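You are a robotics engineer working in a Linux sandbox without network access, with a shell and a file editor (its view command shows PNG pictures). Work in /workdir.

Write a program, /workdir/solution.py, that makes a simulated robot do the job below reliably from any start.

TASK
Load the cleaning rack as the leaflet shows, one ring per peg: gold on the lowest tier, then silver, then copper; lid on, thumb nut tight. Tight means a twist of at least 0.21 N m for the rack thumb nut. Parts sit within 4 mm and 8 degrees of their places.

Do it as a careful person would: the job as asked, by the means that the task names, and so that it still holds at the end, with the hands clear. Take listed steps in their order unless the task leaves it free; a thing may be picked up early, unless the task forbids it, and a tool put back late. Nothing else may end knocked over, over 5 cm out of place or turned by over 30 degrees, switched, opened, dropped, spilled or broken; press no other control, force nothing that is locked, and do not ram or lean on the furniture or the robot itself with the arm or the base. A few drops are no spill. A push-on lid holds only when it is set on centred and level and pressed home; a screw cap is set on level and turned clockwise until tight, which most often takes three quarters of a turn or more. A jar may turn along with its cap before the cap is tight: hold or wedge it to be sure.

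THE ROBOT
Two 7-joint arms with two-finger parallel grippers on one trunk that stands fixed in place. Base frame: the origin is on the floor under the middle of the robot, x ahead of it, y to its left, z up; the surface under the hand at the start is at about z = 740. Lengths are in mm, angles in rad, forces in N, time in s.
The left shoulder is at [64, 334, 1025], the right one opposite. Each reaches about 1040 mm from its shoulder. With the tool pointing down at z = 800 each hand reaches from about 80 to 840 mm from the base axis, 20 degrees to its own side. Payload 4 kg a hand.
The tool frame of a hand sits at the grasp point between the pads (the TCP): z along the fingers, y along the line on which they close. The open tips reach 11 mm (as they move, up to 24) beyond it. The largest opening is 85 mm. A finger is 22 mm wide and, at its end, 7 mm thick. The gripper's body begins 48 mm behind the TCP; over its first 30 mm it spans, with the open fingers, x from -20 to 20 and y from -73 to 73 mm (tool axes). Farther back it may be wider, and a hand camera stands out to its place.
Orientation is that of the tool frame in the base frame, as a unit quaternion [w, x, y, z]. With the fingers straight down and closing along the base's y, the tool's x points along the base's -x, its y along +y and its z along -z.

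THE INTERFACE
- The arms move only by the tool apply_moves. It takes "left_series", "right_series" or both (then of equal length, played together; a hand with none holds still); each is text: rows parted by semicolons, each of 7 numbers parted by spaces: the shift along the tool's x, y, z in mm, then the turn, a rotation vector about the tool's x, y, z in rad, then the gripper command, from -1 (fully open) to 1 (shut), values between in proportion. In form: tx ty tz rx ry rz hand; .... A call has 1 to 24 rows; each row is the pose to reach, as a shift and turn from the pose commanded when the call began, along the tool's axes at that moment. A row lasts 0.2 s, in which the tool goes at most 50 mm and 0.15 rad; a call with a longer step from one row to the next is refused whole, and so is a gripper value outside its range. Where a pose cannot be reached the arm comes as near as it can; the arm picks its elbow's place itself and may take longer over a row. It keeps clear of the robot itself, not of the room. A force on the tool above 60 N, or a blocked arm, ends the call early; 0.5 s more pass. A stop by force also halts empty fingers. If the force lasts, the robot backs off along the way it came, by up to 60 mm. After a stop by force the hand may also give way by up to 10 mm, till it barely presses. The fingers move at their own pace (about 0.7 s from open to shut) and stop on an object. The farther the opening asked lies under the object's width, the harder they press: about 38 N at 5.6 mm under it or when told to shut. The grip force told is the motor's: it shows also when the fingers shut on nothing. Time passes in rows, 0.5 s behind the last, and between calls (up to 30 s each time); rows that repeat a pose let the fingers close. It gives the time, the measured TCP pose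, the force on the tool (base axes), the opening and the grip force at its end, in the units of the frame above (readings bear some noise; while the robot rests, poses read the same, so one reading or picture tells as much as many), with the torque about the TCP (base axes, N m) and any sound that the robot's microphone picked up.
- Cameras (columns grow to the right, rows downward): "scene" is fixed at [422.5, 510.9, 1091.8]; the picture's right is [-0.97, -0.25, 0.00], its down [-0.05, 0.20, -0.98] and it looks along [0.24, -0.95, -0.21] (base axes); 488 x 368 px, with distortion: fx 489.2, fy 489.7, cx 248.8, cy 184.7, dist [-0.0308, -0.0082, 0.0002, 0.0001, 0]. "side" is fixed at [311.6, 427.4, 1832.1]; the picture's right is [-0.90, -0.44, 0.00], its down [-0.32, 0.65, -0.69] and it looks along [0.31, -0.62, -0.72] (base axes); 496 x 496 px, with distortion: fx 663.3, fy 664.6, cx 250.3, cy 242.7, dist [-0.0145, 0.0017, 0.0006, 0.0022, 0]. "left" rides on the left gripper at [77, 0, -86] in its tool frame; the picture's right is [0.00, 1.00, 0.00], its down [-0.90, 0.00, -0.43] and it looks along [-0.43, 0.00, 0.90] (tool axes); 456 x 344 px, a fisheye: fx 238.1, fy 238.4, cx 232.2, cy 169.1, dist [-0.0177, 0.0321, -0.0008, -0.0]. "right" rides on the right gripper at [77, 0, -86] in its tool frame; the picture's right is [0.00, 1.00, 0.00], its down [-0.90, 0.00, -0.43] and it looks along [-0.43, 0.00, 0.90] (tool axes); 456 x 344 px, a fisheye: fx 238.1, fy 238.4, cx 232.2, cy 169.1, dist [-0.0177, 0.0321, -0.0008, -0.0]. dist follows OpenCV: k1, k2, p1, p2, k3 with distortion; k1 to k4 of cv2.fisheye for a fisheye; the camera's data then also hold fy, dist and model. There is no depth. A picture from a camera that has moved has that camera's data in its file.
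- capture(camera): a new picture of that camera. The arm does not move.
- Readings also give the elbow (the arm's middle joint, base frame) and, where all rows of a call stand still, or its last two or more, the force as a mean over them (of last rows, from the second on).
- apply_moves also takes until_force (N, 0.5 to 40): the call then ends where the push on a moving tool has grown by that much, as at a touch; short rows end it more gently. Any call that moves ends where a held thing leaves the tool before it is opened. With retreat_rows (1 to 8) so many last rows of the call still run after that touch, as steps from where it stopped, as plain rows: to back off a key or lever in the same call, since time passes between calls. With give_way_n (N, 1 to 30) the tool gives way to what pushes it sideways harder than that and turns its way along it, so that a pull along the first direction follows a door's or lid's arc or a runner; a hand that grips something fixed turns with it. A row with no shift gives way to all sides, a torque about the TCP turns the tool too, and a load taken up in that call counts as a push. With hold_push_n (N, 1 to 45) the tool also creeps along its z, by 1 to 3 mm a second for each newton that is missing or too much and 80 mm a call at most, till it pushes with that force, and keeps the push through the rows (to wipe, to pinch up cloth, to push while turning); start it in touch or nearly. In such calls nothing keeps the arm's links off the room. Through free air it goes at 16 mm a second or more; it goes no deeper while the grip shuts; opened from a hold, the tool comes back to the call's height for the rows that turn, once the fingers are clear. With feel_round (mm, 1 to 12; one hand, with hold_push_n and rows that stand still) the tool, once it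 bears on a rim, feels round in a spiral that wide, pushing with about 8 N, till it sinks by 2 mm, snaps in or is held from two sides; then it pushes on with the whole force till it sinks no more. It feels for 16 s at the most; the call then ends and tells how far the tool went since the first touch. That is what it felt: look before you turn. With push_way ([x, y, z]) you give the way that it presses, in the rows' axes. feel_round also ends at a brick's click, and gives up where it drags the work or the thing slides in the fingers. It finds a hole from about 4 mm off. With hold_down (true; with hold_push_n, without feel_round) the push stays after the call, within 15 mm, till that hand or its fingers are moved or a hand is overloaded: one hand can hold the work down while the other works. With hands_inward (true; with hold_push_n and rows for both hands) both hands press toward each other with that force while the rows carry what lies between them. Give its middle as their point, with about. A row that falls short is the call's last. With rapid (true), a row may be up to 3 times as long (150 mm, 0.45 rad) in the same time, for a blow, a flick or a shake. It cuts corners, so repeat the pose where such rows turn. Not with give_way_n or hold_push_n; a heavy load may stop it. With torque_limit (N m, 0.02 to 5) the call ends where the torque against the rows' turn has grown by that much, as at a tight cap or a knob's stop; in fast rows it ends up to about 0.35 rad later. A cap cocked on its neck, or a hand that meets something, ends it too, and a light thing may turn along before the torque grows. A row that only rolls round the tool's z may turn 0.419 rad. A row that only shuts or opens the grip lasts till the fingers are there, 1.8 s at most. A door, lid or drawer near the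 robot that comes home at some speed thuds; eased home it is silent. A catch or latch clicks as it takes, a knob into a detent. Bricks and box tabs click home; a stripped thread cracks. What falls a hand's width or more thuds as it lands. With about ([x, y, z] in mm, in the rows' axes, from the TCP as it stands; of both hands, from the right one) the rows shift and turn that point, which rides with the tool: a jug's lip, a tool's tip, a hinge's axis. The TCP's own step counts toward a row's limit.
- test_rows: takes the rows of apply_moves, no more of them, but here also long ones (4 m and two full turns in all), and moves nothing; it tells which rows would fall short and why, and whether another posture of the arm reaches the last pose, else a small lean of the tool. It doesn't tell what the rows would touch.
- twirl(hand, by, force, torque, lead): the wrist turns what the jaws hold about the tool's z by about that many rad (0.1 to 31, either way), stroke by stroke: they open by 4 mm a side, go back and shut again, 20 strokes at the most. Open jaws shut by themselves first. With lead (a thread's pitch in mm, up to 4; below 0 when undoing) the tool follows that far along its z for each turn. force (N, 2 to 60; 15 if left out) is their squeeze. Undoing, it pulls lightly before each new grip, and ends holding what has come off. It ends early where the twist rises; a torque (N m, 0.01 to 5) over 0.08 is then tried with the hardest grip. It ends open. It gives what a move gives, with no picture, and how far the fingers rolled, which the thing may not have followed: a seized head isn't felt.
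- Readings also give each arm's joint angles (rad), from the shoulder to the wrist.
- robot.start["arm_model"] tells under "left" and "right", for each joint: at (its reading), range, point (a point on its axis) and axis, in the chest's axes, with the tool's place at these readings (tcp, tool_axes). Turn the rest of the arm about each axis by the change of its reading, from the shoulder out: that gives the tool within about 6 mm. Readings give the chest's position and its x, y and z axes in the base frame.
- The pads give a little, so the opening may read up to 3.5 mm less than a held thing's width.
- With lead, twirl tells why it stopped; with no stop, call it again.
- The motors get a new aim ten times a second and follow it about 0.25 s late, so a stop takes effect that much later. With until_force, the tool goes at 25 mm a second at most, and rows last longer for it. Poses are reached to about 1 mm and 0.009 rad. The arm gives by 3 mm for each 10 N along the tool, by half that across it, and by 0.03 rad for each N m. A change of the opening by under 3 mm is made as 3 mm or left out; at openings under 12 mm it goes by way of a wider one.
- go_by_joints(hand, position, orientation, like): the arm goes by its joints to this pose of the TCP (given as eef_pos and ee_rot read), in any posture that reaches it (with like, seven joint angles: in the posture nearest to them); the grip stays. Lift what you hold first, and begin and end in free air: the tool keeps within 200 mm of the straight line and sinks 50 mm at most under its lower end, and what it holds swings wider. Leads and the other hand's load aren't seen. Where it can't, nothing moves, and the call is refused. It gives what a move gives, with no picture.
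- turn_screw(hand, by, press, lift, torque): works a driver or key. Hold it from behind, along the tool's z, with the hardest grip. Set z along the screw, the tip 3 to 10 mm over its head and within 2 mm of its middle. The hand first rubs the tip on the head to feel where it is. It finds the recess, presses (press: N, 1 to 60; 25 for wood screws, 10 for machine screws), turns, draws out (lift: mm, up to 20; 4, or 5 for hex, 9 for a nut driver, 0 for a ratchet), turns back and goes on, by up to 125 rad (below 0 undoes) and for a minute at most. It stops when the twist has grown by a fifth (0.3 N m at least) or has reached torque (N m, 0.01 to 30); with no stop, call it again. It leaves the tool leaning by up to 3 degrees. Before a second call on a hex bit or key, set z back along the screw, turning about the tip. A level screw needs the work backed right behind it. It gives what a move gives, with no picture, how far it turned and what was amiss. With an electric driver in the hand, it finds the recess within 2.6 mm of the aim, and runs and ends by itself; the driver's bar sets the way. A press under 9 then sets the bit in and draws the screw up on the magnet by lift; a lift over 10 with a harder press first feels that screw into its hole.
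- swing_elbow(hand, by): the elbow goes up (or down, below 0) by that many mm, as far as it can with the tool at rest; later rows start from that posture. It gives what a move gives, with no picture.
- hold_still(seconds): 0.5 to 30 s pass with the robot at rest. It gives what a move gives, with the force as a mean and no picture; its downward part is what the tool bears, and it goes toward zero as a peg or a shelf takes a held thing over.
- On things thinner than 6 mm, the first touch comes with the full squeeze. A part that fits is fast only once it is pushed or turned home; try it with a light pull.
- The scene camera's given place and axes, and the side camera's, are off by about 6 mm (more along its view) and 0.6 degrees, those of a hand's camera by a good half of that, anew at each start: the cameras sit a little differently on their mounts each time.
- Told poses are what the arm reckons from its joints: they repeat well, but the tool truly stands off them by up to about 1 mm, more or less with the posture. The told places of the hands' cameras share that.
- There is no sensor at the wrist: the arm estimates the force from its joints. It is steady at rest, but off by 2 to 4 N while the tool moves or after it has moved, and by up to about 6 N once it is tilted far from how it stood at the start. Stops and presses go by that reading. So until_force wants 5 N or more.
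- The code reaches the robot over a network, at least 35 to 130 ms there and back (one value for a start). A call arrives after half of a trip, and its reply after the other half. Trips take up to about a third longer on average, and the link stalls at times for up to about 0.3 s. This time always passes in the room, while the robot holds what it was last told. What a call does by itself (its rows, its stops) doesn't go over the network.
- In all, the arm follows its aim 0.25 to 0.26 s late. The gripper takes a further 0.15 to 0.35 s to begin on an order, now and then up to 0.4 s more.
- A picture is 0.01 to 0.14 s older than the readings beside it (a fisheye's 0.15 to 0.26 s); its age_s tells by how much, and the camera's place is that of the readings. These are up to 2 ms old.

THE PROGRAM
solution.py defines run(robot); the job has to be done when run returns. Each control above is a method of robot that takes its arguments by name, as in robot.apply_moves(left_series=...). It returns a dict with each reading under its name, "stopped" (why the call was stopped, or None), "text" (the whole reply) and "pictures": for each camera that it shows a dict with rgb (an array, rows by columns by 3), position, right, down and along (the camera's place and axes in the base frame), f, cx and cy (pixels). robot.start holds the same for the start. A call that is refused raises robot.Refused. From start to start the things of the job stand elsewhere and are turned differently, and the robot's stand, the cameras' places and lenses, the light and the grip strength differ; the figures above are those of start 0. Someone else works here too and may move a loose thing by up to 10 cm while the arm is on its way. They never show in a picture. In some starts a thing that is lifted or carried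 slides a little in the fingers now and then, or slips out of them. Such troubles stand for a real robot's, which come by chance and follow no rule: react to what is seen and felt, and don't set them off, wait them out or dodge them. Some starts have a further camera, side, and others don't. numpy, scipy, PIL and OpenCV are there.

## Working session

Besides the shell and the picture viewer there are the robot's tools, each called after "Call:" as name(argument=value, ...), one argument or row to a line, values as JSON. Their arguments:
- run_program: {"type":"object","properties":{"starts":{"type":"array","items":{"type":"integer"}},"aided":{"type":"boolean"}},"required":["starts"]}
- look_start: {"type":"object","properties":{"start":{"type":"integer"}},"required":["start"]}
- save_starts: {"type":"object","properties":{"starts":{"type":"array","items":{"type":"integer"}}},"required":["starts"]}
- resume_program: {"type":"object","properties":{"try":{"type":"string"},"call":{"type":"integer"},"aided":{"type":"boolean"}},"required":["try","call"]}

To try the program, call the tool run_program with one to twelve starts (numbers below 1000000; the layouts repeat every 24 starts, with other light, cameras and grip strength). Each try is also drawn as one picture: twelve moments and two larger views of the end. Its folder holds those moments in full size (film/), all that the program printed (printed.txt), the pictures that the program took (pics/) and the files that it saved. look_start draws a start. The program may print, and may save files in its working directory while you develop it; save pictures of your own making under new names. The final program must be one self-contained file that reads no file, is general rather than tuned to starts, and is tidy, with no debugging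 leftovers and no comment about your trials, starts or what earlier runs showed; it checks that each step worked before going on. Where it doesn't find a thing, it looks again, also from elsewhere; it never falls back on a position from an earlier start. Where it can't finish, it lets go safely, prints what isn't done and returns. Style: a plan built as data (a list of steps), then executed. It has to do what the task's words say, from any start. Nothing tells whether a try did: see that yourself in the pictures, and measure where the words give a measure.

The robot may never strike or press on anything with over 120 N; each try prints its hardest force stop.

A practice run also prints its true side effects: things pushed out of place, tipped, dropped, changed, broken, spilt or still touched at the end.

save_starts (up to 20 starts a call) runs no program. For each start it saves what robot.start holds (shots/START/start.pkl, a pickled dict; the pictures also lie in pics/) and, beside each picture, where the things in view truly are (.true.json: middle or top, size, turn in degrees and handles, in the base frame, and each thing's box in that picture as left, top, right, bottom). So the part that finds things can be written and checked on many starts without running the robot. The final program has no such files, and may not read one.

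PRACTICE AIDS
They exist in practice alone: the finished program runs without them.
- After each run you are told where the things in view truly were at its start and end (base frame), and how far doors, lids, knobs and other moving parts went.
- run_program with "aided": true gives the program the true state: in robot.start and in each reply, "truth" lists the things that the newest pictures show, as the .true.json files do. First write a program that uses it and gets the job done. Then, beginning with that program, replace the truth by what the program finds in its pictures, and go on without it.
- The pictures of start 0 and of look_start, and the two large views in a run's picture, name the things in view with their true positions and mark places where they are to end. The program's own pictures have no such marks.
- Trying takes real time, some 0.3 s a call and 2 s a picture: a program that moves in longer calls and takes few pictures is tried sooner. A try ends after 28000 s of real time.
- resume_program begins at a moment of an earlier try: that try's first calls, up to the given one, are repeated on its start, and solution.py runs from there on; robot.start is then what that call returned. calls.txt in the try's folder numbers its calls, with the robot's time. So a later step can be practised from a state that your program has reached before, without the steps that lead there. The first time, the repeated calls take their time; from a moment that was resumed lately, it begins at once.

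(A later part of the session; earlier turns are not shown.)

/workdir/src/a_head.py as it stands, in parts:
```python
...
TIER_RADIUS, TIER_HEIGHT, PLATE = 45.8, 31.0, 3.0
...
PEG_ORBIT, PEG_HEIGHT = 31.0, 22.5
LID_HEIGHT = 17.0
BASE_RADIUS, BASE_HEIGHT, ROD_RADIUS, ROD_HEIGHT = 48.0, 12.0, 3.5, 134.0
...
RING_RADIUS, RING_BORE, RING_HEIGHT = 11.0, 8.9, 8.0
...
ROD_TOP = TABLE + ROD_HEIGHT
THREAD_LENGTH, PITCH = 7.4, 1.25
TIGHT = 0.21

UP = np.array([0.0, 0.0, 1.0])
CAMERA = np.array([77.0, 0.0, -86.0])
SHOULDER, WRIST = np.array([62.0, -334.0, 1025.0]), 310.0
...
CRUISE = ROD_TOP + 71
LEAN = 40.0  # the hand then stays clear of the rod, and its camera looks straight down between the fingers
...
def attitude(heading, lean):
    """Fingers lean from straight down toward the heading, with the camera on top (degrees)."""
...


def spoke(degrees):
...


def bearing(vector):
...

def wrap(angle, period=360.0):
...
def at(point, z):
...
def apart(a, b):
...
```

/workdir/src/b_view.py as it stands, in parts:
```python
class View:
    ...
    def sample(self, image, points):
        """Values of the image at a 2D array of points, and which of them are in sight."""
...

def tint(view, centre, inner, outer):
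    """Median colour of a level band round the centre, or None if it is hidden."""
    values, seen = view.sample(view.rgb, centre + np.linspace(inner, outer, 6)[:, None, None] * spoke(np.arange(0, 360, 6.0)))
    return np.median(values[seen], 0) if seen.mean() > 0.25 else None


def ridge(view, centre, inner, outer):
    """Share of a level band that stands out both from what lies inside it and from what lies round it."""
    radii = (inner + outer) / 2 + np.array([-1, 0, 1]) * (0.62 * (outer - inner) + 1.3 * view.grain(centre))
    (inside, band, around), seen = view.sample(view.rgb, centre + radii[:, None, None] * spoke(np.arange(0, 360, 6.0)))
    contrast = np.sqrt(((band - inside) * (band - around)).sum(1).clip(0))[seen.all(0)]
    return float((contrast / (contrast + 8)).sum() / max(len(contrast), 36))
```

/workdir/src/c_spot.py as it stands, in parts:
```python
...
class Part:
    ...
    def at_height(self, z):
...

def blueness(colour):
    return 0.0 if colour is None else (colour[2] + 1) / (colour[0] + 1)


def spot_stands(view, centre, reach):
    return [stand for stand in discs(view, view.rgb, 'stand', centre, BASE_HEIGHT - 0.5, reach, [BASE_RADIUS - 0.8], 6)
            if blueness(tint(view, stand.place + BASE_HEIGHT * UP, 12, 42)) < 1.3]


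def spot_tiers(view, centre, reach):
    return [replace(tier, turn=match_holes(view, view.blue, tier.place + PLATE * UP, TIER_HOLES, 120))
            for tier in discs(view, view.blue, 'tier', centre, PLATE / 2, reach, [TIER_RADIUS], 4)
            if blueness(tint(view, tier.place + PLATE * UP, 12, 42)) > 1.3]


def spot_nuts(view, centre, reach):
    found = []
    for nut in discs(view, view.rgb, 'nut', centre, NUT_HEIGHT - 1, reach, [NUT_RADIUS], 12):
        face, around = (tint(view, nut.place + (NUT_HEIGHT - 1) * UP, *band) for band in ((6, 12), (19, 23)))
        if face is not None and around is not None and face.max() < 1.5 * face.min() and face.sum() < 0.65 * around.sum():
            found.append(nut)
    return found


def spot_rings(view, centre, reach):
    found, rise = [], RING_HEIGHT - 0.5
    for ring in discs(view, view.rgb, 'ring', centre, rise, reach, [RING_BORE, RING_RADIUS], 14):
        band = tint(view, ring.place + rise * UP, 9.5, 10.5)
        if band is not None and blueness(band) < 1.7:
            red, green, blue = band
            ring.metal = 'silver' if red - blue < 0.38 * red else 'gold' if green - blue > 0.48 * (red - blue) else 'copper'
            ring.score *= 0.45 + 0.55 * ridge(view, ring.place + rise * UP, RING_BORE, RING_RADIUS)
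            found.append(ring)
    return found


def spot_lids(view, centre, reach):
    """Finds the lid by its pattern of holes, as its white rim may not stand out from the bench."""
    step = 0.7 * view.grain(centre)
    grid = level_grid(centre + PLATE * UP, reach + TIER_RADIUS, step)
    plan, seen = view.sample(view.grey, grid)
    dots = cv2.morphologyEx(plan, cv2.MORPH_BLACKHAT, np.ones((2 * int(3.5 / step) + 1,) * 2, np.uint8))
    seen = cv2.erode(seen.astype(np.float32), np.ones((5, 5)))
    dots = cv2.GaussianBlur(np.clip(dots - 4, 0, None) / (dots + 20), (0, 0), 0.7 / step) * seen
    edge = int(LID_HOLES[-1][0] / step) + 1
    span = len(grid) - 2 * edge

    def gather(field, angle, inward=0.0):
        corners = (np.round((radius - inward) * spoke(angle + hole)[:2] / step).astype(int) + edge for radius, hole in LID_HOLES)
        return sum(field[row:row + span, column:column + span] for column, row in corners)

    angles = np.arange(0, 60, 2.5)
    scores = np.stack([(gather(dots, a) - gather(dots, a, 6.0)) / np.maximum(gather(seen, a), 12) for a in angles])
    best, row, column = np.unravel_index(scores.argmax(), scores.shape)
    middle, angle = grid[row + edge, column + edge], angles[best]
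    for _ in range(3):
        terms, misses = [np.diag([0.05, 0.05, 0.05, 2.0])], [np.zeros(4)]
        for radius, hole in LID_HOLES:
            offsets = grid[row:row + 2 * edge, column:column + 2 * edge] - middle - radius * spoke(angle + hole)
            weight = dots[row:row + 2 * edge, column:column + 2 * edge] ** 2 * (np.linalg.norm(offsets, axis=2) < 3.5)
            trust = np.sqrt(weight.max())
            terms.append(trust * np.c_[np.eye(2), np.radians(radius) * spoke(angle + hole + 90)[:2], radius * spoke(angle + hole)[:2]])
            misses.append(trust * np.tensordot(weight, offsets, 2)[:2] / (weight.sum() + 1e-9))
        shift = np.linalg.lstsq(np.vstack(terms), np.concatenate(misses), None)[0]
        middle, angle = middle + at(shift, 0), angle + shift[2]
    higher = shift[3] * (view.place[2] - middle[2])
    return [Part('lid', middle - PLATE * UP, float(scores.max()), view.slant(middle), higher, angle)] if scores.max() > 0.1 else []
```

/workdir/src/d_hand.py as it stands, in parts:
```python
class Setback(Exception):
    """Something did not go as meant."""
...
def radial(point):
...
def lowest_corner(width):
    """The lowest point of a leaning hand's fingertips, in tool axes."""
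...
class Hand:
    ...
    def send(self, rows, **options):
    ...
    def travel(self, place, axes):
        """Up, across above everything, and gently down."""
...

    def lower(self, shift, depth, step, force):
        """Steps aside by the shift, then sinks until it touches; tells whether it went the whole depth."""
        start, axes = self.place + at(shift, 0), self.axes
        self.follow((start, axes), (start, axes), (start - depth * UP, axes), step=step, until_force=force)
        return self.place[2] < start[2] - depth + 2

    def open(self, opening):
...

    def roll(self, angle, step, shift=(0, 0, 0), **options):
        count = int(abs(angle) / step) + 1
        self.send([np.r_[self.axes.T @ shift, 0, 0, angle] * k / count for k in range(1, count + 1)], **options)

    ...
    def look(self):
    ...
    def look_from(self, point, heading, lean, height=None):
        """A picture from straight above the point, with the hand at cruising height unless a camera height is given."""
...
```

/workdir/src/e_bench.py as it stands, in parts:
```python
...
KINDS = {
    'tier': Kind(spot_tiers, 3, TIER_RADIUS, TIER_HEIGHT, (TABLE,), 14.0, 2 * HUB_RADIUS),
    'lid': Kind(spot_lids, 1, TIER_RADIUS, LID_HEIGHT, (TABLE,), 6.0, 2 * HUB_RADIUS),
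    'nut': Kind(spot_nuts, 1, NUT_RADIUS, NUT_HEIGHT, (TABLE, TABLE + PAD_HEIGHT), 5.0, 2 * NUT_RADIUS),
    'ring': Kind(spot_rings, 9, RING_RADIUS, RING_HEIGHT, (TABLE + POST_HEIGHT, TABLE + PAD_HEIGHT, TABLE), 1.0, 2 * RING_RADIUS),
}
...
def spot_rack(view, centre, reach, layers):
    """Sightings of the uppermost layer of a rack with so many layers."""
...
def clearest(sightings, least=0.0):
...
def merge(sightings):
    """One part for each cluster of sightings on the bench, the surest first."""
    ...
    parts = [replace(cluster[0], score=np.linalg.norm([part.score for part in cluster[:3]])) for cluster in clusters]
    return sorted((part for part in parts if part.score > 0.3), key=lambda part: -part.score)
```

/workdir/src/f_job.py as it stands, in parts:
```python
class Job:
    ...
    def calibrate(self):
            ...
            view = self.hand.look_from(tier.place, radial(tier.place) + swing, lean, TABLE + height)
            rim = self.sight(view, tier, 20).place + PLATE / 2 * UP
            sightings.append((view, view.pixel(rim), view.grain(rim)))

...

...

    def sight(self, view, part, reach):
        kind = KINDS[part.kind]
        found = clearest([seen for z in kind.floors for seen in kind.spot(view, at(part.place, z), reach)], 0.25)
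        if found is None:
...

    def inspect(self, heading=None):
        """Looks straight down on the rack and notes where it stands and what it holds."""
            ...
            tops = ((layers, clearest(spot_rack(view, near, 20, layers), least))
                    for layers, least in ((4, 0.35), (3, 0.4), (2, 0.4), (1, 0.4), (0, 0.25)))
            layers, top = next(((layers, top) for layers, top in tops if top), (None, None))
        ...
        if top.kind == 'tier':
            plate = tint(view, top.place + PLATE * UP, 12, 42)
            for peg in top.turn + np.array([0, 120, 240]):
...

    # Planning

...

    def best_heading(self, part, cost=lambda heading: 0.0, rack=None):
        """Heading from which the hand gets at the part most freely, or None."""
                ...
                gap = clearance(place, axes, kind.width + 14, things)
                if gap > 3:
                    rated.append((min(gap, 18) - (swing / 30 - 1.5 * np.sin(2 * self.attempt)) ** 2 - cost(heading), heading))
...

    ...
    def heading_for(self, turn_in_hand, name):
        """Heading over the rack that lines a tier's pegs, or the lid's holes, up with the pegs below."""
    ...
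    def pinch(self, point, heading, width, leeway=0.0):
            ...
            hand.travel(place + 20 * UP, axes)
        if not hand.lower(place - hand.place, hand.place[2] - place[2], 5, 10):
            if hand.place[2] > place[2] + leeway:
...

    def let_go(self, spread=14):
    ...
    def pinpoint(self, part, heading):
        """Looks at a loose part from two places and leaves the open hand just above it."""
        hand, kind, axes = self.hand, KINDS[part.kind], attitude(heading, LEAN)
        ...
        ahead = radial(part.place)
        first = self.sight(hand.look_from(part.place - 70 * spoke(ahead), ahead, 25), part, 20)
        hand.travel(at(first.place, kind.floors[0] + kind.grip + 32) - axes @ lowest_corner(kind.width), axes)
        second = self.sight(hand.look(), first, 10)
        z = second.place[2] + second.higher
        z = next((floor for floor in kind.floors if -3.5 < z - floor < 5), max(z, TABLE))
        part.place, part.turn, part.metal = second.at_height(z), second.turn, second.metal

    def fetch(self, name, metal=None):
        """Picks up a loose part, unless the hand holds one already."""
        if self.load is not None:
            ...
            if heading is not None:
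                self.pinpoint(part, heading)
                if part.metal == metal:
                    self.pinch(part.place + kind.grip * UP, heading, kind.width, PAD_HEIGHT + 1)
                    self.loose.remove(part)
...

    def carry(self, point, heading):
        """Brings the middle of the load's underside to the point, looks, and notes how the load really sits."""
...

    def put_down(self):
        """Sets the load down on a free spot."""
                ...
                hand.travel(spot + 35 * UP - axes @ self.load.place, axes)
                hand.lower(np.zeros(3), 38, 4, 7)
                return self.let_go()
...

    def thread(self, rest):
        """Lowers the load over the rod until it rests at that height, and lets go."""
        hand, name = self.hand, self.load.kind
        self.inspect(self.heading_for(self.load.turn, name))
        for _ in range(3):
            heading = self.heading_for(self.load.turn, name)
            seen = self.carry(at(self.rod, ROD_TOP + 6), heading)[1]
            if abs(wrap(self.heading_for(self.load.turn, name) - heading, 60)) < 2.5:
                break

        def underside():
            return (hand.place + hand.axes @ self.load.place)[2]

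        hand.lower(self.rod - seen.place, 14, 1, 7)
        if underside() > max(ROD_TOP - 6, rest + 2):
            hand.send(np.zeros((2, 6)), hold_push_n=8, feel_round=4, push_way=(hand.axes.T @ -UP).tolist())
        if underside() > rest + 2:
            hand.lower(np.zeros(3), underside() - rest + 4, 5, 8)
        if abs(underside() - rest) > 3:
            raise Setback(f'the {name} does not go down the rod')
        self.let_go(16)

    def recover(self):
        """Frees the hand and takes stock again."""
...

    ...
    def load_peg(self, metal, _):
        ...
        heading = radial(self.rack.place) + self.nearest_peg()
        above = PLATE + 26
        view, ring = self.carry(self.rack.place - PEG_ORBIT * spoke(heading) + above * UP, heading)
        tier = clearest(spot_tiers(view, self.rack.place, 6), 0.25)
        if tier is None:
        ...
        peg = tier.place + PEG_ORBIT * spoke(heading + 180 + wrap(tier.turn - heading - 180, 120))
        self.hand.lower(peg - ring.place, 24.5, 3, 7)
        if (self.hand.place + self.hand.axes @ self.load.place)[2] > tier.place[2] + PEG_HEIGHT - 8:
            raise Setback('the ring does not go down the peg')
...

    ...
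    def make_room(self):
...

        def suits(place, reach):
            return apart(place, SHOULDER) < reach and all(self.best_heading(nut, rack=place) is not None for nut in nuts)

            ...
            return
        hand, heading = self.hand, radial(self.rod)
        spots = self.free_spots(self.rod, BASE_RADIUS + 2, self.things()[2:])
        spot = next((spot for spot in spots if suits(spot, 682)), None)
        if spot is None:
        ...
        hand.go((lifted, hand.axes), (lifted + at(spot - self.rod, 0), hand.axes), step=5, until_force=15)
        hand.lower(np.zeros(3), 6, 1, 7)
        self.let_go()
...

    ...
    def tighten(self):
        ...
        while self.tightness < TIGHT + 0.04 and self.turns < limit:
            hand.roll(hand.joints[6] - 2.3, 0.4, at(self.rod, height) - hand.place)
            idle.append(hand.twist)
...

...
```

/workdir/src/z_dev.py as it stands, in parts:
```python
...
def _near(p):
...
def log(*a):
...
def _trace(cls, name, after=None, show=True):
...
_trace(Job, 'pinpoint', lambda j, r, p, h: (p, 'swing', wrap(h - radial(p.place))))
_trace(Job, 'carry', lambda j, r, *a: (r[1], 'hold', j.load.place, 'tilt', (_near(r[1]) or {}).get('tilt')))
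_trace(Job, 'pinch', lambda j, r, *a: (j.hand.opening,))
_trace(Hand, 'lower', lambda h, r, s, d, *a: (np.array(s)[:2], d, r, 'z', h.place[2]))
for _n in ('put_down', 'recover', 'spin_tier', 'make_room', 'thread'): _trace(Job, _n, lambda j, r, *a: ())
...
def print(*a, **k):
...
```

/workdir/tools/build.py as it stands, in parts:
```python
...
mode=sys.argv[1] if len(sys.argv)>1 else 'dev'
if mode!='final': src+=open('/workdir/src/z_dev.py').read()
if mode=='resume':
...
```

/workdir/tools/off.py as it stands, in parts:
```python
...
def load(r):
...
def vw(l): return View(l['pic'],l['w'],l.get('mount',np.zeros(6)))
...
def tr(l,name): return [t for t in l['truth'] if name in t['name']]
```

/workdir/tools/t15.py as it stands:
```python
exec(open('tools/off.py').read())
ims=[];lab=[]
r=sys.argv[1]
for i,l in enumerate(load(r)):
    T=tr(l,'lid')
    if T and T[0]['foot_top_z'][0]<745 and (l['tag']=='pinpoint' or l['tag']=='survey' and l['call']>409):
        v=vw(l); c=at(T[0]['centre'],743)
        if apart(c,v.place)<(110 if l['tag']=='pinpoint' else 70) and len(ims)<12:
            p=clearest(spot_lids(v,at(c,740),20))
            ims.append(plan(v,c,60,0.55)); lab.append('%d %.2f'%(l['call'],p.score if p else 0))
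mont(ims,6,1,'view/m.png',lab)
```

```bash
cd /workdir && cat > tools/ed.py <<'E'
def sub(f,a,b):
    f='/workdir/src/'+f; s=open(f).read(); assert s.count(a)==1,(f,s.count(a),a); open(f,'w').write(s.replace(a,b))
def between(f,a,b,new):
    f='/workdir/src/'+f; s=open(f).read(); i=s.index(a); j=s.index(b,i) if b else len(s); open(f,'w').write(s[:i]+new+s[j:])
E
python3 - <<'E'
exec(open('/workdir/tools/ed.py').read())
between('b_view.py','def tint(','def ridge(','''def colours(view, centre, inner, outer):
    """Colours of a level band round the centre; a single black one if it is hidden."""
    values, seen = view.sample(view.rgb, centre + np.linspace(inner, outer, 6)[:, None, None] * spoke(np.arange(0, 360, 6.0)))
    return values[seen].clip(0) if seen.mean() > 0.25 else np.zeros((1, 3))


def tint(view, centre, inner, outer):
    return np.median(colours(view, centre, inner, outer), 0)


def blueness(view, centre, inner, outer, percentile=75):
    band = colours(view, centre, inner, outer) + 1
    return np.percentile(np.log(band[:, 2] / band[:, 0]), percentile)


''')
c='c_spot.py'
between(c,'def blueness(','def spot_stands','')
sub(c,"if blueness(tint(view, stand.place + BASE_HEIGHT * UP, 12, 42)) < 1.3]","if blueness(view, stand.place + BASE_HEIGHT * UP, 12, 42) < BLUE]")
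sub(c,"if blueness(tint(view, tier.place + PLATE * UP, 12, 42)) > 1.3]","if blueness(view, tier.place + PLATE * UP, 12, 42) > BLUE]")
sub(c,"if face is not None and around is not None and face.max() < 1.5 * face.min() and face.sum() < 0.65 * around.sum():\n            found.append(nut)",
      "if face.max() < 1.5 * face.min() and face.sum() < 0.65 * around.sum():\n            found.append(replace(nut, higher=nut.higher + 1))")
sub(c,'''        band = tint(view, ring.place + rise * UP, 9.5, 10.5)
        if band is not None and blueness(band) < 1.7:
            red, green, blue = band
''','''        red, green, blue = tint(view, ring.place + rise * UP, 9.5, 10.5)
        if blue < 1.7 * red:
''')
sub(c,'''    """Finds the lid by its pattern of holes, as its white rim may not stand out from the bench."""''','''    """Finds the lid by its holes and its bore, as its white rim may not stand out from the bench."""''')
sub(c,'''    best, row, column = np.unravel_index''','''    hub = view.sample(view.grey, grid + (LID_HEIGHT - PLATE) * UP)[0]
    bore = cv2.morphologyEx(hub, cv2.MORPH_BLACKHAT, np.ones((2 * int(7 / step) + 1,) * 2, np.uint8))
    scores += 0.3 * np.clip(cv2.GaussianBlur(bore, (0, 0), 1.5 / step) / 70 - 1.2, 0, 1)[edge:edge + span, edge:edge + span]
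    best, row, column = np.unravel_index''')
sub(c,"higher = shift[3] * (view.place[2] - middle[2])","higher = shift[3] * (view.place[2] - middle[2]) + PLATE / 2")
sub('a_head.py',"TIGHT = 0.21\n","TIGHT = 0.21\nBLUE = 0.2  # log of blue over red, above which a thing counts as blue\n")
sub('d_hand.py','''    def roll(self, angle, step, shift=(0, 0, 0), **options):
        count = int(abs(angle) / step) + 1
        self.send([np.r_[self.axes.T @ shift, 0, 0, angle] * k''','''    def roll(self, angle, step, lift=0.0, **options):
        count = int(abs(angle) / step) + 1
        self.send([np.array([0, 0, -lift, 0, 0, angle]) * k''')
sub('e_bench.py',"if part.score > 0.3)","if part.score > 0.22)")
j='f_job.py'
sub(j,"at(self.rod, height) - hand.place)","height - hand.place[2])")
between(j,"            plate = tint(","    # Planning",'''            plate = blueness(view, top.place + PLATE * UP, 12, 42)
            self.free_pegs = [peg for peg in top.turn + np.array([0, 120, 240]) if blueness(
                view, top.place + PEG_ORBIT * spoke(peg) + (PLATE + RING_HEIGHT) * UP, 9.3, 10.7, 50) > 0.55 * plate]

''')
sub(j,"at(part.place, z), reach)], 0.25)","at(part.place, z), reach)], 0.18)")
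sub(j,"((4, 0.35), (3, 0.4), (2, 0.4), (1, 0.4), (0, 0.25))","((4, 0.45), (3, 0.35), (2, 0.35), (1, 0.35), (0, 0.25))")
sub(j,"def best_heading(self, part, cost=lambda heading: 0.0, rack=None):","def best_heading(self, part, cost=lambda heading: 0.0, rack=None, least_gap=3):")
sub(j,"if gap > 3:","if gap > least_gap:")
between(j,"        def suits(","        hand, heading = self.hand, radial(self.rod)",'''        def suits(place, margin):
            return apart(place, SHOULDER) < 686 - margin and all(
                self.best_heading(nut, rack=place, least_gap=4 + margin) is not None for nut in nuts)

        if suits(self.rod, 0):
            return
''')
sub(j,"suits(spot, 682)","suits(spot, 4)")
between(j,"    def carry(","    def put_down",'''    def underside(self):
        return self.hand.place + self.hand.axes @ self.load.place

    def regard(self):
        """Looks at the load and notes how it sits in the fingers now; a ring is too small to show its height."""
        hand, view, name = self.hand, self.hand.look(), self.load.kind
        slides = (0,) if name == 'ring' else (0, 6, 12, -6)
        seen = clearest([seen for slide in slides for seen in KINDS[name].spot(view, self.underside() - slide * UP, 8)], 0.18)
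        if seen is None:
            self.put_down()
            raise Setback(f'the {name} sits badly in the fingers')
        z, expected = seen.place[2] + seen.higher, self.underside()[2]
        place = seen.at_height(expected if name == 'ring' or abs(z - expected) < 2.5 else z)
        self.load.place, self.load.turn = hand.axes.T @ (place - hand.place), seen.turn - bearing(hand.axes[:, 0])
        return view

    def carry(self, point, heading):
        """Brings the middle of the load's underside to the point, and looks."""
        axes = attitude(heading, LEAN)
        self.hand.travel(point - axes @ self.load.place, axes)
        return self.regard()

''')
between(j,"        hand, name = self.hand, self.load.kind\n        self.inspect","    def recover",'''        hand, name = self.hand, self.load.kind
        self.inspect(self.heading_for(self.load.turn, name))
        for _ in range(3):
            heading = self.heading_for(self.load.turn, name)
            self.carry(at(self.rod, CRUISE + (hand.axes @ self.load.place)[2]), heading)
            if abs(wrap(self.heading_for(self.load.turn, name) - heading, 60)) < 2.5:
                break
        hand.lower(self.underside()[2] - ROD_TOP - 5, 5, 10, self.rod - self.underside())
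        for _ in range(4):
            for goal, step in ((max(ROD_TOP - 18, rest - 4), 1.2), (rest - 4, 5)):
                if self.underside()[2] > goal + 2 and not hand.lower(self.underside()[2] - goal, step, 7):
                    break
            if abs(self.underside()[2] - rest) > 2.5:
                self.regard()
            if self.underside()[2] < rest + (2.5 if name == 'nut' else 4):
                return self.let_go(16)
            hand.send(np.zeros((2, 6)), hold_push_n=8, feel_round=3, push_way=(hand.axes.T @ -UP).tolist())
        raise Setback(f'the {name} does not go down the rod')

''')
sub('d_hand.py',"def lower(self, shift, depth, step, force):","def lower(self, depth, step, force, shift=(0, 0)):")
sub(j,"hand.lower(place - hand.place, hand.place[2] - place[2], 5, 10)","hand.lower(hand.place[2] - place[2], 5, 10, place - hand.place)")
sub(j,"hand.lower(np.zeros(3), 38, 4, 7)","hand.lower(38, 4, 7)")
sub(j,"hand.lower(np.zeros(3), 6, 1, 7)","hand.lower(6, 1, 7)")
sub(j,'''        above = PLATE + 26
        view, ring = self.carry(self.rack.place - PEG_ORBIT * spoke(heading) + above * UP, heading)
''','''        view = self.carry(self.rack.place - PEG_ORBIT * spoke(heading) + (PLATE + 26) * UP, heading)
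''')
sub(j,'''        self.hand.lower(peg - ring.place, 24.5, 3, 7)
        if (self.hand.place + self.hand.axes @ self.load.place)[2] >''','''        self.hand.lower(24.5, 3, 7, peg - self.underside())
        if self.underside()[2] >''')
sub(j,"at(self.rod, CRUISE + (hand.axes @ self.load.place)[2])","at(self.rod, CRUISE + (attitude(0, LEAN) @ self.load.place)[2])")
sub(j,'''                self.pinpoint(part, heading)
                if part.metal == metal:
''','''                if self.pinpoint(part, heading) and part.metal == metal:
''')
sub(j,'''        first = self.sight(hand.look_from(part.place - 70 * spoke(ahead), ahead, 25), part, 20)
        hand.travel(at(first.place, kind.floors[0] + kind.grip + 32) - axes @ lowest_corner(kind.width), axes)
        second = self.sight(hand.look(), first, 10)
''','''        first = self.sight(hand.look_from(part.place - 70 * spoke(ahead), ahead, 25), part, 20)
        if first is None and part.score > 0.5:
            raise Setback(f'the {part.kind} is not where it was')
        first = first or part
        hand.travel(at(first.place, kind.floors[0] + kind.grip + 32) - axes @ lowest_corner(kind.width), axes)
        second = self.sight(hand.look(), first, 10)
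        if second is None:
            return False
''')
sub(j,"second.at_height(z), second.turn, second.metal\n","second.at_height(z), second.turn, second.metal\n        return True\n")
sub(j,'''"""Looks at a loose part from two places and leaves the open hand just above it."""''','''"""Looks at a loose part from afar, then from just above it with the hand open; tells whether it is there."""''')
between(j,"        found = clearest([seen for z in kind.floors","    def inspect",'''        return clearest([seen for z in kind.floors for seen in kind.spot(view, at(part.place, z), reach)], 0.18)

''')
sub(j,'''            rim = self.sight(view, tier, 20).place + PLATE / 2 * UP
''','''            seen = self.sight(view, tier, 20)
            if seen is None:
                raise Setback('the tier is not where it was')
            rim = seen.place + PLATE / 2 * UP
''')
z='z_dev.py'
sub(z,"_trace(Job, 'carry', lambda j, r, *a: (r[1], 'hold', j.load.place, 'tilt', (_near(r[1]) or {}).get('tilt')))",
 "_trace(Job, 'regard', lambda j, r, *a: (replace(j.load, place=j.underside()), 'hold', j.load.place, 'tilt', (_near(replace(j.load, place=j.underside())) or {}).get('tilt')))")
sub(z,"lambda h, r, s, d, *a: (np.array(s)[:2], d, r, 'z', h.place[2])","lambda h, r, d, *a: (np.array(a[2])[:2] if a[2:] else '', d, r, 'z', h.place[2])")
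E
sed -i "s/'carry'/'regard'/g" /dev/null; python3 tools/build.py; cat > tools/t17.py <<'E'
"""lid detection over all looks"""
exec(open('tools/off.py').read())
def rng(x): return str(np.percentile(x,[0,10,50,100]).round(2)) if len(x) else '-'
for r in sorted(sum((glob.glob('runs/'+a+'*') for a in sys.argv[1:]),[])):
    tp=[];fp=[];ins=[];fi=[]
    for l in load(r[5:]):
        T=tr(l,'lid'); v=vw(l)
        if l['tag']=='survey' and l['w']>33 and l['call']<45:
            c=at(v.place+70*spoke(bearing(l['R'][:,0])),740); p=clearest(spot_lids(v,c,210))
            if p and T and apart(p.place,T[0]['centre'])<12: tp.append(p.score)
            elif p and p.place[0]<900: fp.append(p.score)
        if l['tag']=='inspect' and tr(l,'stand'):
            c=tr(l,'stand')[0]['centre']; p=clearest(spot_rack(v,c,20,4))
            (ins if T and abs(T[0]['foot_top_z'][0]-845)<2 else fi).append(p.score if p else 0)
    print(r[5:],'tp',rng(tp),'fp',rng(fp),'on rack',rng(ins),'not',rng(fi))
E
python3 tools/t17.py 021_start15 021_start1/ 021_start13 020; python3 tools/t15.py 021_start15
```

```text
dev 1059 lines
020_start0 tp [0.47 0.56 0.84 1.  ] fp [0.16 0.16 0.17 0.17] on rack [0.74 0.74 0.74 0.78] not [0.11 0.12 0.13 0.19]
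020_start3 tp [0.65 0.67 0.7  0.91] fp [0.16 0.17 0.21 0.3 ] on rack [0.71 0.72 0.76 0.78] not [0.   0.1  0.12 0.2 ]sed: couldn't edit /dev/null: not a regular file
Traceback (most recent call last):
  File "/workdir/tools/t17.py", line 6, in <module>
    for l in load(r[5:]):
             ~~~~^^^^^^^
  File "<string>", line 8, in load
NotADirectoryError: [Errno 20] Not a directory: 'runs/021_start1/calls.txt/log.pkl'
```

View /workdir/view/m.png

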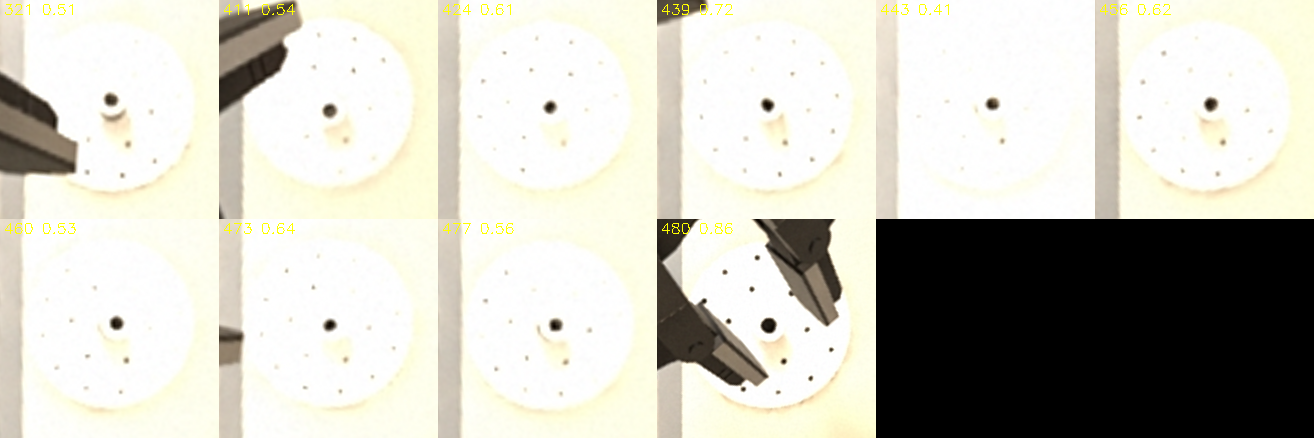

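```bash
cd /workdir && python3 tools/t17.py 021_start15 021_start13 021_start5
```

```text
021_start13 tp [0.48 0.51 0.56 0.87] fp [0.14 0.15 0.19 0.19] on rack [0.67 0.68 0.74 0.75] not [0.   0.   0.1  0.19]
021_start15 tp [0.44 0.46 0.57 0.72] fp [0.29 0.29 0.34 0.42] on rack [0.61 0.71 0.76 0.81] not [0.13 0.14 0.18 0.38]
021_start5 tp [0.28 0.41 0.68 0.88] fp [0.15 0.16 0.22 0.37] on rack [0.73 0.73 0.75 0.79] not [0.11 0.11 0.13 0.18]
```

Call:
run_program(
  starts=[1,21,2,6,8,9,10,11],
  aided=true,
)

```text
start 1: the program ran to its end; ended at 808 s after 422 calls; force stops 0; side effects: none; picture: runs/022_start1/film.png
truly, at the start (base frame, mm): cleaning rack stand middle [732.0, -424.0, 807.0], turned -86.0 degrees; peg tier middle [565.0, -580.0, 756.0], turned 45.0 degrees; plain gold ring middle [640.0, -228.0, 760.0], turned -90.0 degrees; plain gold ring middle [695.0, -332.0, 760.0], turned -90.0 degrees; plain gold ring middle [750.0, -280.0, 760.0], turned -90.0 degrees; peg tier middle [705.0, -595.0, 756.0], turned -65.0 degrees; plain silver ring middle [640.0, -280.0, 760.0], turned -90.0 degrees; plain silver ring middle [695.0, -228.0, 760.0], turned -90.0 degrees; plain silver ring middle [750.0, -332.0, 760.0], turned -90.0 degrees; peg tier middle [820.0, -595.0, 756.0], turned -40.0 degrees; plain copper ring middle [640.0, -332.0, 760.0], turned -90.0 degrees; plain copper ring middle [695.0, -280.0, 760.0], turned -90.0 degrees; plain copper ring middle [750.0, -228.0, 760.0], turned -90.0 degrees; rack lid middle [569.0, -430.0, 749.0], turned -94.0 degrees; rack thumb nut middle [832.0, -380.0, 749.0], turned -30.0 degrees; rouge bar middle [585.0, -115.0, 767.0], turned -96.0 degrees
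truly, at the end (base frame, mm): cleaning rack stand middle [733.0, -424.0, 807.0], turned -84.0 degrees; peg tier middle [565.0, -580.0, 756.0], turned 45.0 degrees; plain gold ring middle [765.0, -427.0, 759.0], turned 39.0 degrees; plain gold ring middle [720.0, -395.0, 759.0], turned -111.0 degrees; plain gold ring middle [715.0, -449.0, 759.0], turned -81.0 degrees; peg tier middle [733.0, -424.0, 767.0], turned -156.0 degrees; plain silver ring middle [765.0, -427.0, 790.0], turned 30.0 degrees; plain silver ring middle [715.0, -448.0, 790.0], turned -81.0 degrees; plain silver ring middle [750.0, -410.0, 794.0], turned -58.0 degrees; peg tier middle [733.0, -424.0, 798.0], turned 84.0 degrees; plain copper ring middle [640.0, -332.0, 760.0], turned -90.0 degrees; plain copper ring middle [695.0, -280.0, 760.0], turned -90.0 degrees; plain copper ring middle [750.0, -228.0, 760.0], turned -90.0 degrees; rack lid middle [569.0, -430.0, 749.0], turned -94.0 degrees; rack thumb nut middle [832.0, -380.0, 749.0], turned -30.0 degrees; rouge bar middle [585.0, -115.0, 767.0], turned -96.0 degrees
silver ring 1 on its peg: not yet (stopped in row 8 (right hand): the held thing left the tool; the commanded pose is now the measured one)
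silver ring 3 on its peg: not yet (no silver ring can be taken)
silver ring 3 on its peg: not yet (no silver ring can be taken)
silver ring 3 on its peg: not yet (no silver ring can be taken)
silver ring 3 on its peg: not yet (no silver ring can be taken)
silver ring 3 on its peg: not yet (no silver ring can be taken)
silver ring 3 on its peg: not yet (no silver ring can be taken)
Not done: silver ring 3 on its peg, tier 3 on the rod, copper ring 1 on its peg, copper ring 2 on its peg, copper ring 3 on its peg, lid on, thumb nut on the rod, thumb nut tight

start 21: the program ran to its end; ended at 912 s after 480 calls; force stops 0; side effects: none; picture: runs/022_start21/film.png
truly, at the start (base frame, mm): cleaning rack stand middle [763.0, -345.0, 807.0], turned -150.0 degrees; peg tier middle [583.0, -482.0, 756.0], turned 0.0 degrees; plain gold ring middle [639.0, -128.0, 760.0], turned -86.0 degrees; plain gold ring middle [695.0, -232.0, 760.0], turned -90.0 degrees; plain gold ring middle [750.0, -180.0, 760.0], turned -90.0 degrees; peg tier middle [705.0, -495.0, 756.0], turned -65.0 degrees; plain silver ring middle [640.0, -180.0, 760.0], turned -90.0 degrees; plain silver ring middle [695.0, -128.0, 760.0], turned -90.0 degrees; plain silver ring middle [750.0, -232.0, 760.0], turned -90.0 degrees; peg tier middle [820.0, -495.0, 756.0], turned -40.0 degrees; plain copper ring middle [640.0, -232.0, 760.0], turned -90.0 degrees; plain copper ring middle [695.0, -180.0, 760.0], turned -90.0 degrees; plain copper ring middle [750.0, -128.0, 760.0], turned -90.0 degrees; rack lid middle [532.0, -122.0, 749.0], turned -170.0 degrees; rack thumb nut middle [651.0, -307.0, 749.0], turned -121.0 degrees; transformer cover middle [565.0, -670.0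, 766.0], turned -90.0 degrees
truly, at the end (base frame, mm): cleaning rack stand middle [744.0, -345.0, 807.0], turned -139.0 degrees; peg tier middle [744.0, -345.0, 829.0], turned 101.0 degrees; plain gold ring middle [735.0, -374.0, 759.0], turned -64.0 degrees; plain gold ring middle [723.0, -322.0, 759.0], turned 174.0 degrees; plain gold ring middle [774.0, -338.0, 759.0], turned 56.0 degrees; peg tier middle [744.0, -345.0, 798.0], turned 101.0 degrees; plain silver ring middle [734.0, -374.0, 790.0], turned -66.0 degrees; plain silver ring middle [724.0, -322.0, 790.0], turned 173.0 degrees; plain silver ring middle [775.0, -340.0, 790.0], turned 121.0 degrees; peg tier middle [744.0, -345.0, 767.0], turned -138.0 degrees; plain copper ring middle [724.0, -322.0, 821.0], turned -166.0 degrees; plain copper ring middle [734.0, -374.0, 821.0], turned -45.0 degrees; plain copper ring middle [775.0, -340.0, 821.0], turned 79.0 degrees; rack lid middle [743.0, -345.0, 853.0], turned 160.0 degrees; rack thumb nut middle [744.0, -345.0, 871.0], turned -153.0 degrees; transformer cover middle [565.0, -670.0, 766.0], turned -90.0 degrees
thumb nut tight: not yet (row 1 steps farther than a row can; nothing moved)
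The rack is loaded and the nut took 0.31 N m.

start 2: the program ran to its end; ended at 738 s after 396 calls; force stops 0; side effects: none; picture: runs/022_start2/film.png
truly, at the start (base frame, mm): cleaning rack stand middle [742.0, -329.0, 807.0], turned 141.0 degrees; peg tier middle [555.0, -467.0, 756.0], turned -62.0 degrees; plain gold ring middle [640.0, -128.0, 760.0], turned -90.0 degrees; plain gold ring middle [695.0, -232.0, 760.0], turned -90.0 degrees; plain gold ring middle [749.0, -179.0, 760.0], turned -86.0 degrees; peg tier middle [689.0, -506.0, 756.0], turned -73.0 degrees; plain silver ring middle [640.0, -180.0, 760.0], turned -90.0 degrees; plain silver ring middle [695.0, -128.0, 760.0], turned -90.0 degrees; plain silver ring middle [750.0, -232.0, 760.0], turned -90.0 degrees; peg tier middle [820.0, -495.0, 756.0], turned -40.0 degrees; plain copper ring middle [640.0, -232.0, 760.0], turned -90.0 degrees; plain copper ring middle [695.0, -180.0, 760.0], turned -90.0 degrees; plain copper ring middle [750.0, -128.0, 760.0], turned -90.0 degrees; rack lid middle [568.0, -323.0, 749.0], turned 22.0 degrees; rack thumb nut middle [556.0, -207.0, 749.0], turned 140.0 degrees; rouge bar middle [585.0, -15.0, 767.0], turned -96.0 degrees
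truly, at the end (base frame, mm): cleaning rack stand middle [749.0, -329.0, 807.0], turned 137.0 degrees; peg tier middle [749.0, -329.0, 829.0], turned -151.0 degrees; plain gold ring middle [733.0, -355.0, 759.0], turned -81.0 degrees; plain gold ring middle [735.0, -302.0, 759.0], turned -152.0 degrees; plain gold ring middle [781.0, -331.0, 759.0], turned 42.0 degrees; peg tier middle [749.0, -329.0, 798.0], turned -151.0 degrees; plain silver ring middle [735.0, -302.0, 790.0], turned 160.0 degrees; plain silver ring middle [733.0, -355.0, 790.0], turned -79.0 degrees; plain silver ring middle [780.0, -330.0, 790.0], turned 120.0 degrees; peg tier middle [749.0, -329.0, 767.0], turned 87.0 degrees; plain copper ring middle [733.0, -355.0, 821.0], turned -58.0 degrees; plain copper ring middle [734.0, -302.0, 821.0], turned -176.0 degrees; plain copper ring middle [781.0, -329.0, 821.0], turned 63.0 degrees; rack lid middle [750.0, -329.0, 853.0], turned 28.0 degrees; rack thumb nut middle [556.0, -207.0, 749.0], turned 140.0 degrees; transformer cover middle [565.0, -670.0, 766.0], turned -90.0 degrees
lid on: not yet (the arm fell short)
lid on: not yet (the rack is not in sight)
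lid on: not yet (the rack is not in sight)
lid on: not yet (the rack is not in sight)
lid on: not yet (the rack is not in sight)
lid on: not yet (the rack is not in sight)
Not done: lid on, thumb nut on the rod, thumb nut tight

start 6: the program ran to its end; ended at 876 s after 440 calls; force stops 0; side effects: none; picture: runs/022_start6/film.png
truly, at the start (base frame, mm): cleaning rack stand middle [725.0, -393.0, 807.0], turned -107.0 degrees; peg tier middle [528.0, -530.0, 756.0], turned -77.0 degrees; plain gold ring middle [640.0, -178.0, 760.0], turned -90.0 degrees; plain gold ring middle [695.0, -282.0, 760.0], turned -90.0 degrees; plain gold ring middle [750.0, -230.0, 760.0], turned -90.0 degrees; peg tier middle [671.0, -532.0, 756.0], turned -80.0 degrees; plain silver ring middle [640.0, -230.0, 760.0], turned -90.0 degrees; plain silver ring middle [695.0, -178.0, 760.0], turned -90.0 degrees; plain silver ring middle [750.0, -282.0, 760.0], turned -90.0 degrees; peg tier middle [815.0, -589.0, 756.0], turned -29.0 degrees; plain copper ring middle [640.0, -282.0, 760.0], turned -90.0 degrees; plain copper ring middle [695.0, -230.0, 760.0], turned -90.0 degrees; plain copper ring middle [750.0, -178.0, 760.0], turned -90.0 degrees; rack lid middle [583.0, -386.0, 749.0], turned -61.0 degrees; rack thumb nut middle [829.0, -292.0, 749.0], turned -67.0 degrees; rouge bar middle [585.0, -65.0, 767.0], turned -96.0 degrees
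truly, at the end (base frame, mm): cleaning rack stand middle [726.0, -391.0, 807.0], turned -108.0 degrees; peg tier middle [726.0, -391.0, 829.0], turned -155.0 degrees; plain gold ring middle [713.0, -363.0, 759.0], turned 159.0 degrees; plain gold ring middle [708.0, -415.0, 759.0], turned -35.0 degrees; plain gold ring middle [757.0, -393.0, 759.0], turned 38.0 degrees; peg tier middle [726.0, -391.0, 767.0], turned -156.0 degrees; plain silver ring middle [715.0, -363.0, 790.0], turned 159.0 degrees; plain silver ring middle [758.0, -393.0, 790.0], turned 39.0 degrees; plain silver ring middle [708.0, -415.0, 790.0], turned -18.0 degrees; peg tier middle [726.0, -391.0, 798.0], turned -156.0 degrees; plain copper ring middle [758.0, -393.0, 821.0], turned 59.0 degrees; plain copper ring middle [709.0, -416.0, 821.0], turned -61.0 degrees; plain copper ring middle [714.0, -363.0, 821.0], turned -177.0 degrees; rack lid middle [726.0, -391.0, 853.0], turned -35.0 degrees; rack thumb nut middle [726.0, -391.0, 871.0], turned -66.0 degrees; rouge bar middle [585.0, -65.0, 767.0], turned -96.0 degrees
The rack is loaded and the nut took 0.32 N m.

start 8: the program ran to its end; ended at 897 s after 457 calls; force stops 0; side effects: none; picture: runs/022_start8/film.png
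truly, at the start (base frame, mm): cleaning rack stand middle [707.0, -356.0, 807.0], turned 9.0 degrees; peg tier middle [567.0, -422.0, 756.0], turned -119.0 degrees; plain gold ring middle [640.0, -128.0, 760.0], turned -90.0 degrees; plain gold ring middle [695.0, -232.0, 760.0], turned -90.0 degrees; plain gold ring middle [750.0, -180.0, 760.0], turned -90.0 degrees; peg tier middle [705.0, -495.0, 756.0], turned -65.0 degrees; plain silver ring middle [640.0, -180.0, 760.0], turned -90.0 degrees; plain silver ring middle [695.0, -128.0, 760.0], turned -90.0 degrees; plain silver ring middle [750.0, -232.0, 760.0], turned -90.0 degrees; peg tier middle [820.0, -495.0, 756.0], turned -40.0 degrees; plain copper ring middle [640.0, -232.0, 760.0], turned -90.0 degrees; plain copper ring middle [695.0, -181.0, 760.0], turned -72.0 degrees; plain copper ring middle [750.0, -128.0, 760.0], turned -90.0 degrees; rack lid middle [542.0, -263.0, 749.0], turned 155.0 degrees; rack thumb nut middle [819.0, -264.0, 749.0], turned 101.0 degrees; rouge bar middle [585.0, -15.0, 767.0], turned -96.0 degrees
truly, at the end (base frame, mm): cleaning rack stand middle [708.0, -361.0, 807.0], turned 7.0 degrees; peg tier middle [708.0, -361.0, 798.0], turned 84.0 degrees; plain gold ring middle [740.0, -364.0, 759.0], turned 39.0 degrees; plain gold ring middle [695.0, -333.0, 759.0], turned 156.0 degrees; plain gold ring middle [690.0, -387.0, 759.0], turned -83.0 degrees; peg tier middle [708.0, -361.0, 767.0], turned -155.0 degrees; plain silver ring middle [696.0, -333.0, 790.0], turned 155.0 degrees; plain silver ring middle [689.0, -386.0, 790.0], turned -80.0 degrees; plain silver ring middle [740.0, -364.0, 790.0], turned 99.0 degrees; peg tier middle [708.0, -361.0,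 829.0], turned -135.0 degrees; plain copper ring middle [701.0, -392.0, 821.0], turned -30.0 degrees; plain copper ring middle [687.0, -340.0, 821.0], turned -139.0 degrees; plain copper ring middle [739.0, -353.0, 821.0], turned 76.0 degrees; rack lid middle [708.0, -361.0, 853.0], turned 165.0 degrees; rack thumb nut middle [708.0, -361.0, 871.0], turned 39.0 degrees; transformer cover middle [565.0, -670.0, 766.0], turned -90.0 degrees
thumb nut on the rod: not yet (no loose nut can be taken)
The rack is loaded and the nut took 0.31 N m.

start 9: the program ran to its end; ended at 866 s after 447 calls; force stops 0; side effects: none; picture: runs/022_start9/film.png
truly, at the start (base frame, mm): cleaning rack stand middle [757.0, -442.0, 807.0], turned 154.0 degrees; peg tier middle [561.0, -591.0, 756.0], turned -94.0 degrees; plain gold ring middle [640.0, -228.0, 760.0], turned -90.0 degrees; plain gold ring middle [695.0, -332.0, 760.0], turned -90.0 degrees; plain gold ring middle [750.0, -280.0, 760.0], turned -90.0 degrees; peg tier middle [691.0, -603.0, 756.0], turned -69.0 degrees; plain silver ring middle [640.0, -280.0, 760.0], turned -90.0 degrees; plain silver ring middle [695.0, -228.0, 760.0], turned -90.0 degrees; plain silver ring middle [750.0, -332.0, 760.0], turned -90.0 degrees; peg tier middle [820.0, -595.0, 756.0], turned -40.0 degrees; plain copper ring middle [640.0, -332.0, 760.0], turned -90.0 degrees; plain copper ring middle [695.0, -280.0, 760.0], turned -90.0 degrees; plain copper ring middle [750.0, -228.0, 760.0], turned -90.0 degrees; rack lid middle [564.0, -417.0, 749.0], turned -10.0 degrees; rack thumb nut middle [550.0, -308.0, 749.0], turned -71.0 degrees; transformer cover middle [565.0, -770.0, 766.0], turned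 -90.0 degrees
truly, at the end (base frame, mm): cleaning rack stand middle [738.0, -441.0, 807.0], turned 148.0 degrees; peg tier middle [738.0, -441.0, 829.0], turned -167.0 degrees; plain gold ring middle [768.0, -450.0, 759.0], turned 29.0 degrees; plain gold ring middle [731.0, -412.0, 759.0], turned -120.0 degrees; plain gold ring middle [716.0, -463.0, 759.0], turned -94.0 degrees; peg tier middle [738.0, -441.0, 798.0], turned -168.0 degrees; plain silver ring middle [714.0, -462.0, 790.0], turned -93.0 degrees; plain silver ring middle [732.0, -411.0, 790.0], turned 147.0 degrees; plain silver ring middle [768.0, -450.0, 790.0], turned 99.0 degrees; peg tier middle [738.0, -441.0, 767.0], turned -166.0 degrees; plain copper ring middle [715.0, -463.0, 821.0], turned -66.0 degrees; plain copper ring middle [730.0, -411.0, 821.0], turned 165.0 degrees; plain copper ring middle [768.0, -450.0, 821.0], turned 49.0 degrees; rack lid middle [737.0, -441.0, 853.0], turned -46.0 degrees; rack thumb nut middle [738.0, -441.0, 871.0], turned -114.0 degrees; rouge bar middle [585.0, -115.0, 767.0], turned -96.0 degrees
The rack is loaded and the nut took 0.30 N m.

start 10: the program ran to its end; ended at 256 s after 131 calls; force stops 0; side effects: none; picture: runs/022_start10/film.png
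truly, at the start (base frame, mm): cleaning rack stand middle [722.0, -375.0, 807.0], turned -140.0 degrees; peg tier middle [560.0, -605.0, 756.0], turned 54.0 degrees; plain gold ring middle [640.0, -178.0, 760.0], turned -90.0 degrees; plain gold ring middle [695.0, -282.0, 760.0], turned -90.0 degrees; plain gold ring middle [750.0, -230.0, 760.0], turned -90.0 degrees; peg tier middle [705.0, -545.0, 756.0], turned -65.0 degrees; plain silver ring middle [640.0, -230.0, 760.0], turned -90.0 degrees; plain silver ring middle [695.0, -178.0, 760.0], turned -90.0 degrees; plain silver ring middle [750.0, -282.0, 760.0], turned -90.0 degrees; peg tier middle [820.0, -545.0, 756.0], turned -40.0 degrees; plain copper ring middle [640.0, -282.0, 760.0], turned -90.0 degrees; plain copper ring middle [695.0, -230.0, 760.0], turned -90.0 degrees; plain copper ring middle [750.0, -178.0, 760.0], turned -90.0 degrees; rack lid middle [587.0, -404.0, 749.0], turned -96.0 degrees; rack thumb nut middle [547.0, -273.0, 749.0], turned -131.0 degrees; transformer cover middle [565.0, -720.0, 766.0], turned -90.0 degrees
truly, at the end (base frame, mm): cleaning rack stand middle [723.0, -375.0, 807.0], turned -139.0 degrees; peg tier middle [560.0, -605.0, 756.0], turned 54.0 degrees; plain gold ring middle [754.0, -376.0, 759.0], turned 43.0 degrees; plain gold ring middle [707.0, -400.0, 759.0], turned -32.0 degrees; plain gold ring middle [659.0, -454.0, 744.0], turned -170.0 degrees; peg tier middle [723.0, -374.0, 767.0], turned 88.0 degrees; plain silver ring middle [640.0, -230.0, 760.0], turned -90.0 degrees; plain silver ring middle [695.0, -178.0, 760.0], turned -90.0 degrees; plain silver ring middle [750.0, -282.0, 760.0], turned -90.0 degrees; peg tier middle [820.0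, -545.0, 756.0], turned -40.0 degrees; plain copper ring middle [640.0, -282.0, 760.0], turned -90.0 degrees; plain copper ring middle [695.0, -230.0, 760.0], turned -90.0 degrees; plain copper ring middle [750.0, -178.0, 760.0], turned -90.0 degrees; rack lid middle [587.0, -404.0, 749.0], turned -96.0 degrees; rack thumb nut middle [547.0, -273.0, 749.0], turned -131.0 degrees; rouge bar middle [585.0, -65.0, 767.0], turned -96.0 degrees
gold ring 3 on its peg: not yet (the arm fell short)
gold ring 3 on its peg: not yet (it found no way there; nothing moved)
gold ring 3 on its peg: not yet (it found no way there; nothing moved)
gold ring 3 on its peg: not yet (it found no way there; nothing moved)
gold ring 3 on its peg: not yet (it found no way there; nothing moved)
gold ring 3 on its peg: not yet (it found no way there; nothing moved)
Not done: gold ring 3 on its peg, tier 2 on the rod, silver ring 1 on its peg, silver ring 2 on its peg, silver ring 3 on its peg, tier 3 on the rod, copper ring 1 on its peg, copper ring 2 on its peg, copper ring 3 on its peg, lid on, thumb nut on the rod, thumb nut tight

start 11: the program ran to its end; ended at 837 s after 435 calls; force stops 0; side effects: none; picture: runs/022_start11/film.png
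truly, at the start (base frame, mm): cleaning rack stand middle [705.0, -390.0, 807.0], turned -85.0 degrees; peg tier middle [545.0, -495.0, 756.0], turned 130.0 degrees; plain gold ring middle [640.0, -178.0, 760.0], turned -90.0 degrees; plain gold ring middle [695.0, -282.0, 760.0], turned -90.0 degrees; plain gold ring middle [750.0, -230.0, 760.0], turned -90.0 degrees; peg tier middle [691.0, -529.0, 756.0], turned -73.0 degrees; plain silver ring middle [640.0, -230.0, 760.0], turned -90.0 degrees; plain silver ring middle [695.0, -178.0, 760.0], turned -90.0 degrees; plain silver ring middle [750.0, -282.0, 760.0], turned -90.0 degrees; peg tier middle [820.0, -545.0, 756.0], turned -40.0 degrees; plain copper ring middle [640.0, -282.0, 760.0], turned -90.0 degrees; plain copper ring middle [695.0, -230.0, 760.0], turned -90.0 degrees; plain copper ring middle [750.0, -178.0, 760.0], turned -90.0 degrees; rack lid middle [553.0, -334.0, 749.0], turned 64.0 degrees; rack thumb nut middle [831.0, -375.0, 749.0], turned -70.0 degrees; transformer cover middle [565.0, -720.0, 766.0], turned -90.0 degrees
truly, at the end (base frame, mm): cleaning rack stand middle [709.0, -388.0, 807.0], turned -87.0 degrees; peg tier middle [709.0, -388.0, 798.0], turned -41.0 degrees; plain gold ring middle [690.0, -413.0, 759.0], turned -87.0 degrees; plain gold ring middle [697.0, -359.0, 759.0], turned -157.0 degrees; plain gold ring middle [740.0, -391.0, 759.0], turned 35.0 degrees; peg tier middle [709.0, -388.0, 767.0], turned -158.0 degrees; plain silver ring middle [690.0, -410.0, 790.0], turned -86.0 degrees; plain silver ring middle [740.0, -393.0, 790.0], turned 36.0 degrees; plain silver ring middle [698.0, -359.0, 790.0], turned -133.0 degrees; peg tier middle [709.0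, -388.0, 829.0], turned -161.0 degrees; plain copper ring middle [690.0, -411.0, 821.0], turned -68.0 degrees; plain copper ring middle [741.0, -394.0, 821.0], turned 53.0 degrees; plain copper ring middle [700.0, -359.0, 821.0], turned -178.0 degrees; rack lid middle [709.0, -388.0, 853.0], turned 78.0 degrees; rack thumb nut middle [709.0, -388.0, 871.0], turned -31.0 degrees; rouge bar middle [585.0, -65.0, 767.0], turned -96.0 degrees
The rack is loaded and the nut took 0.32 N m.
```

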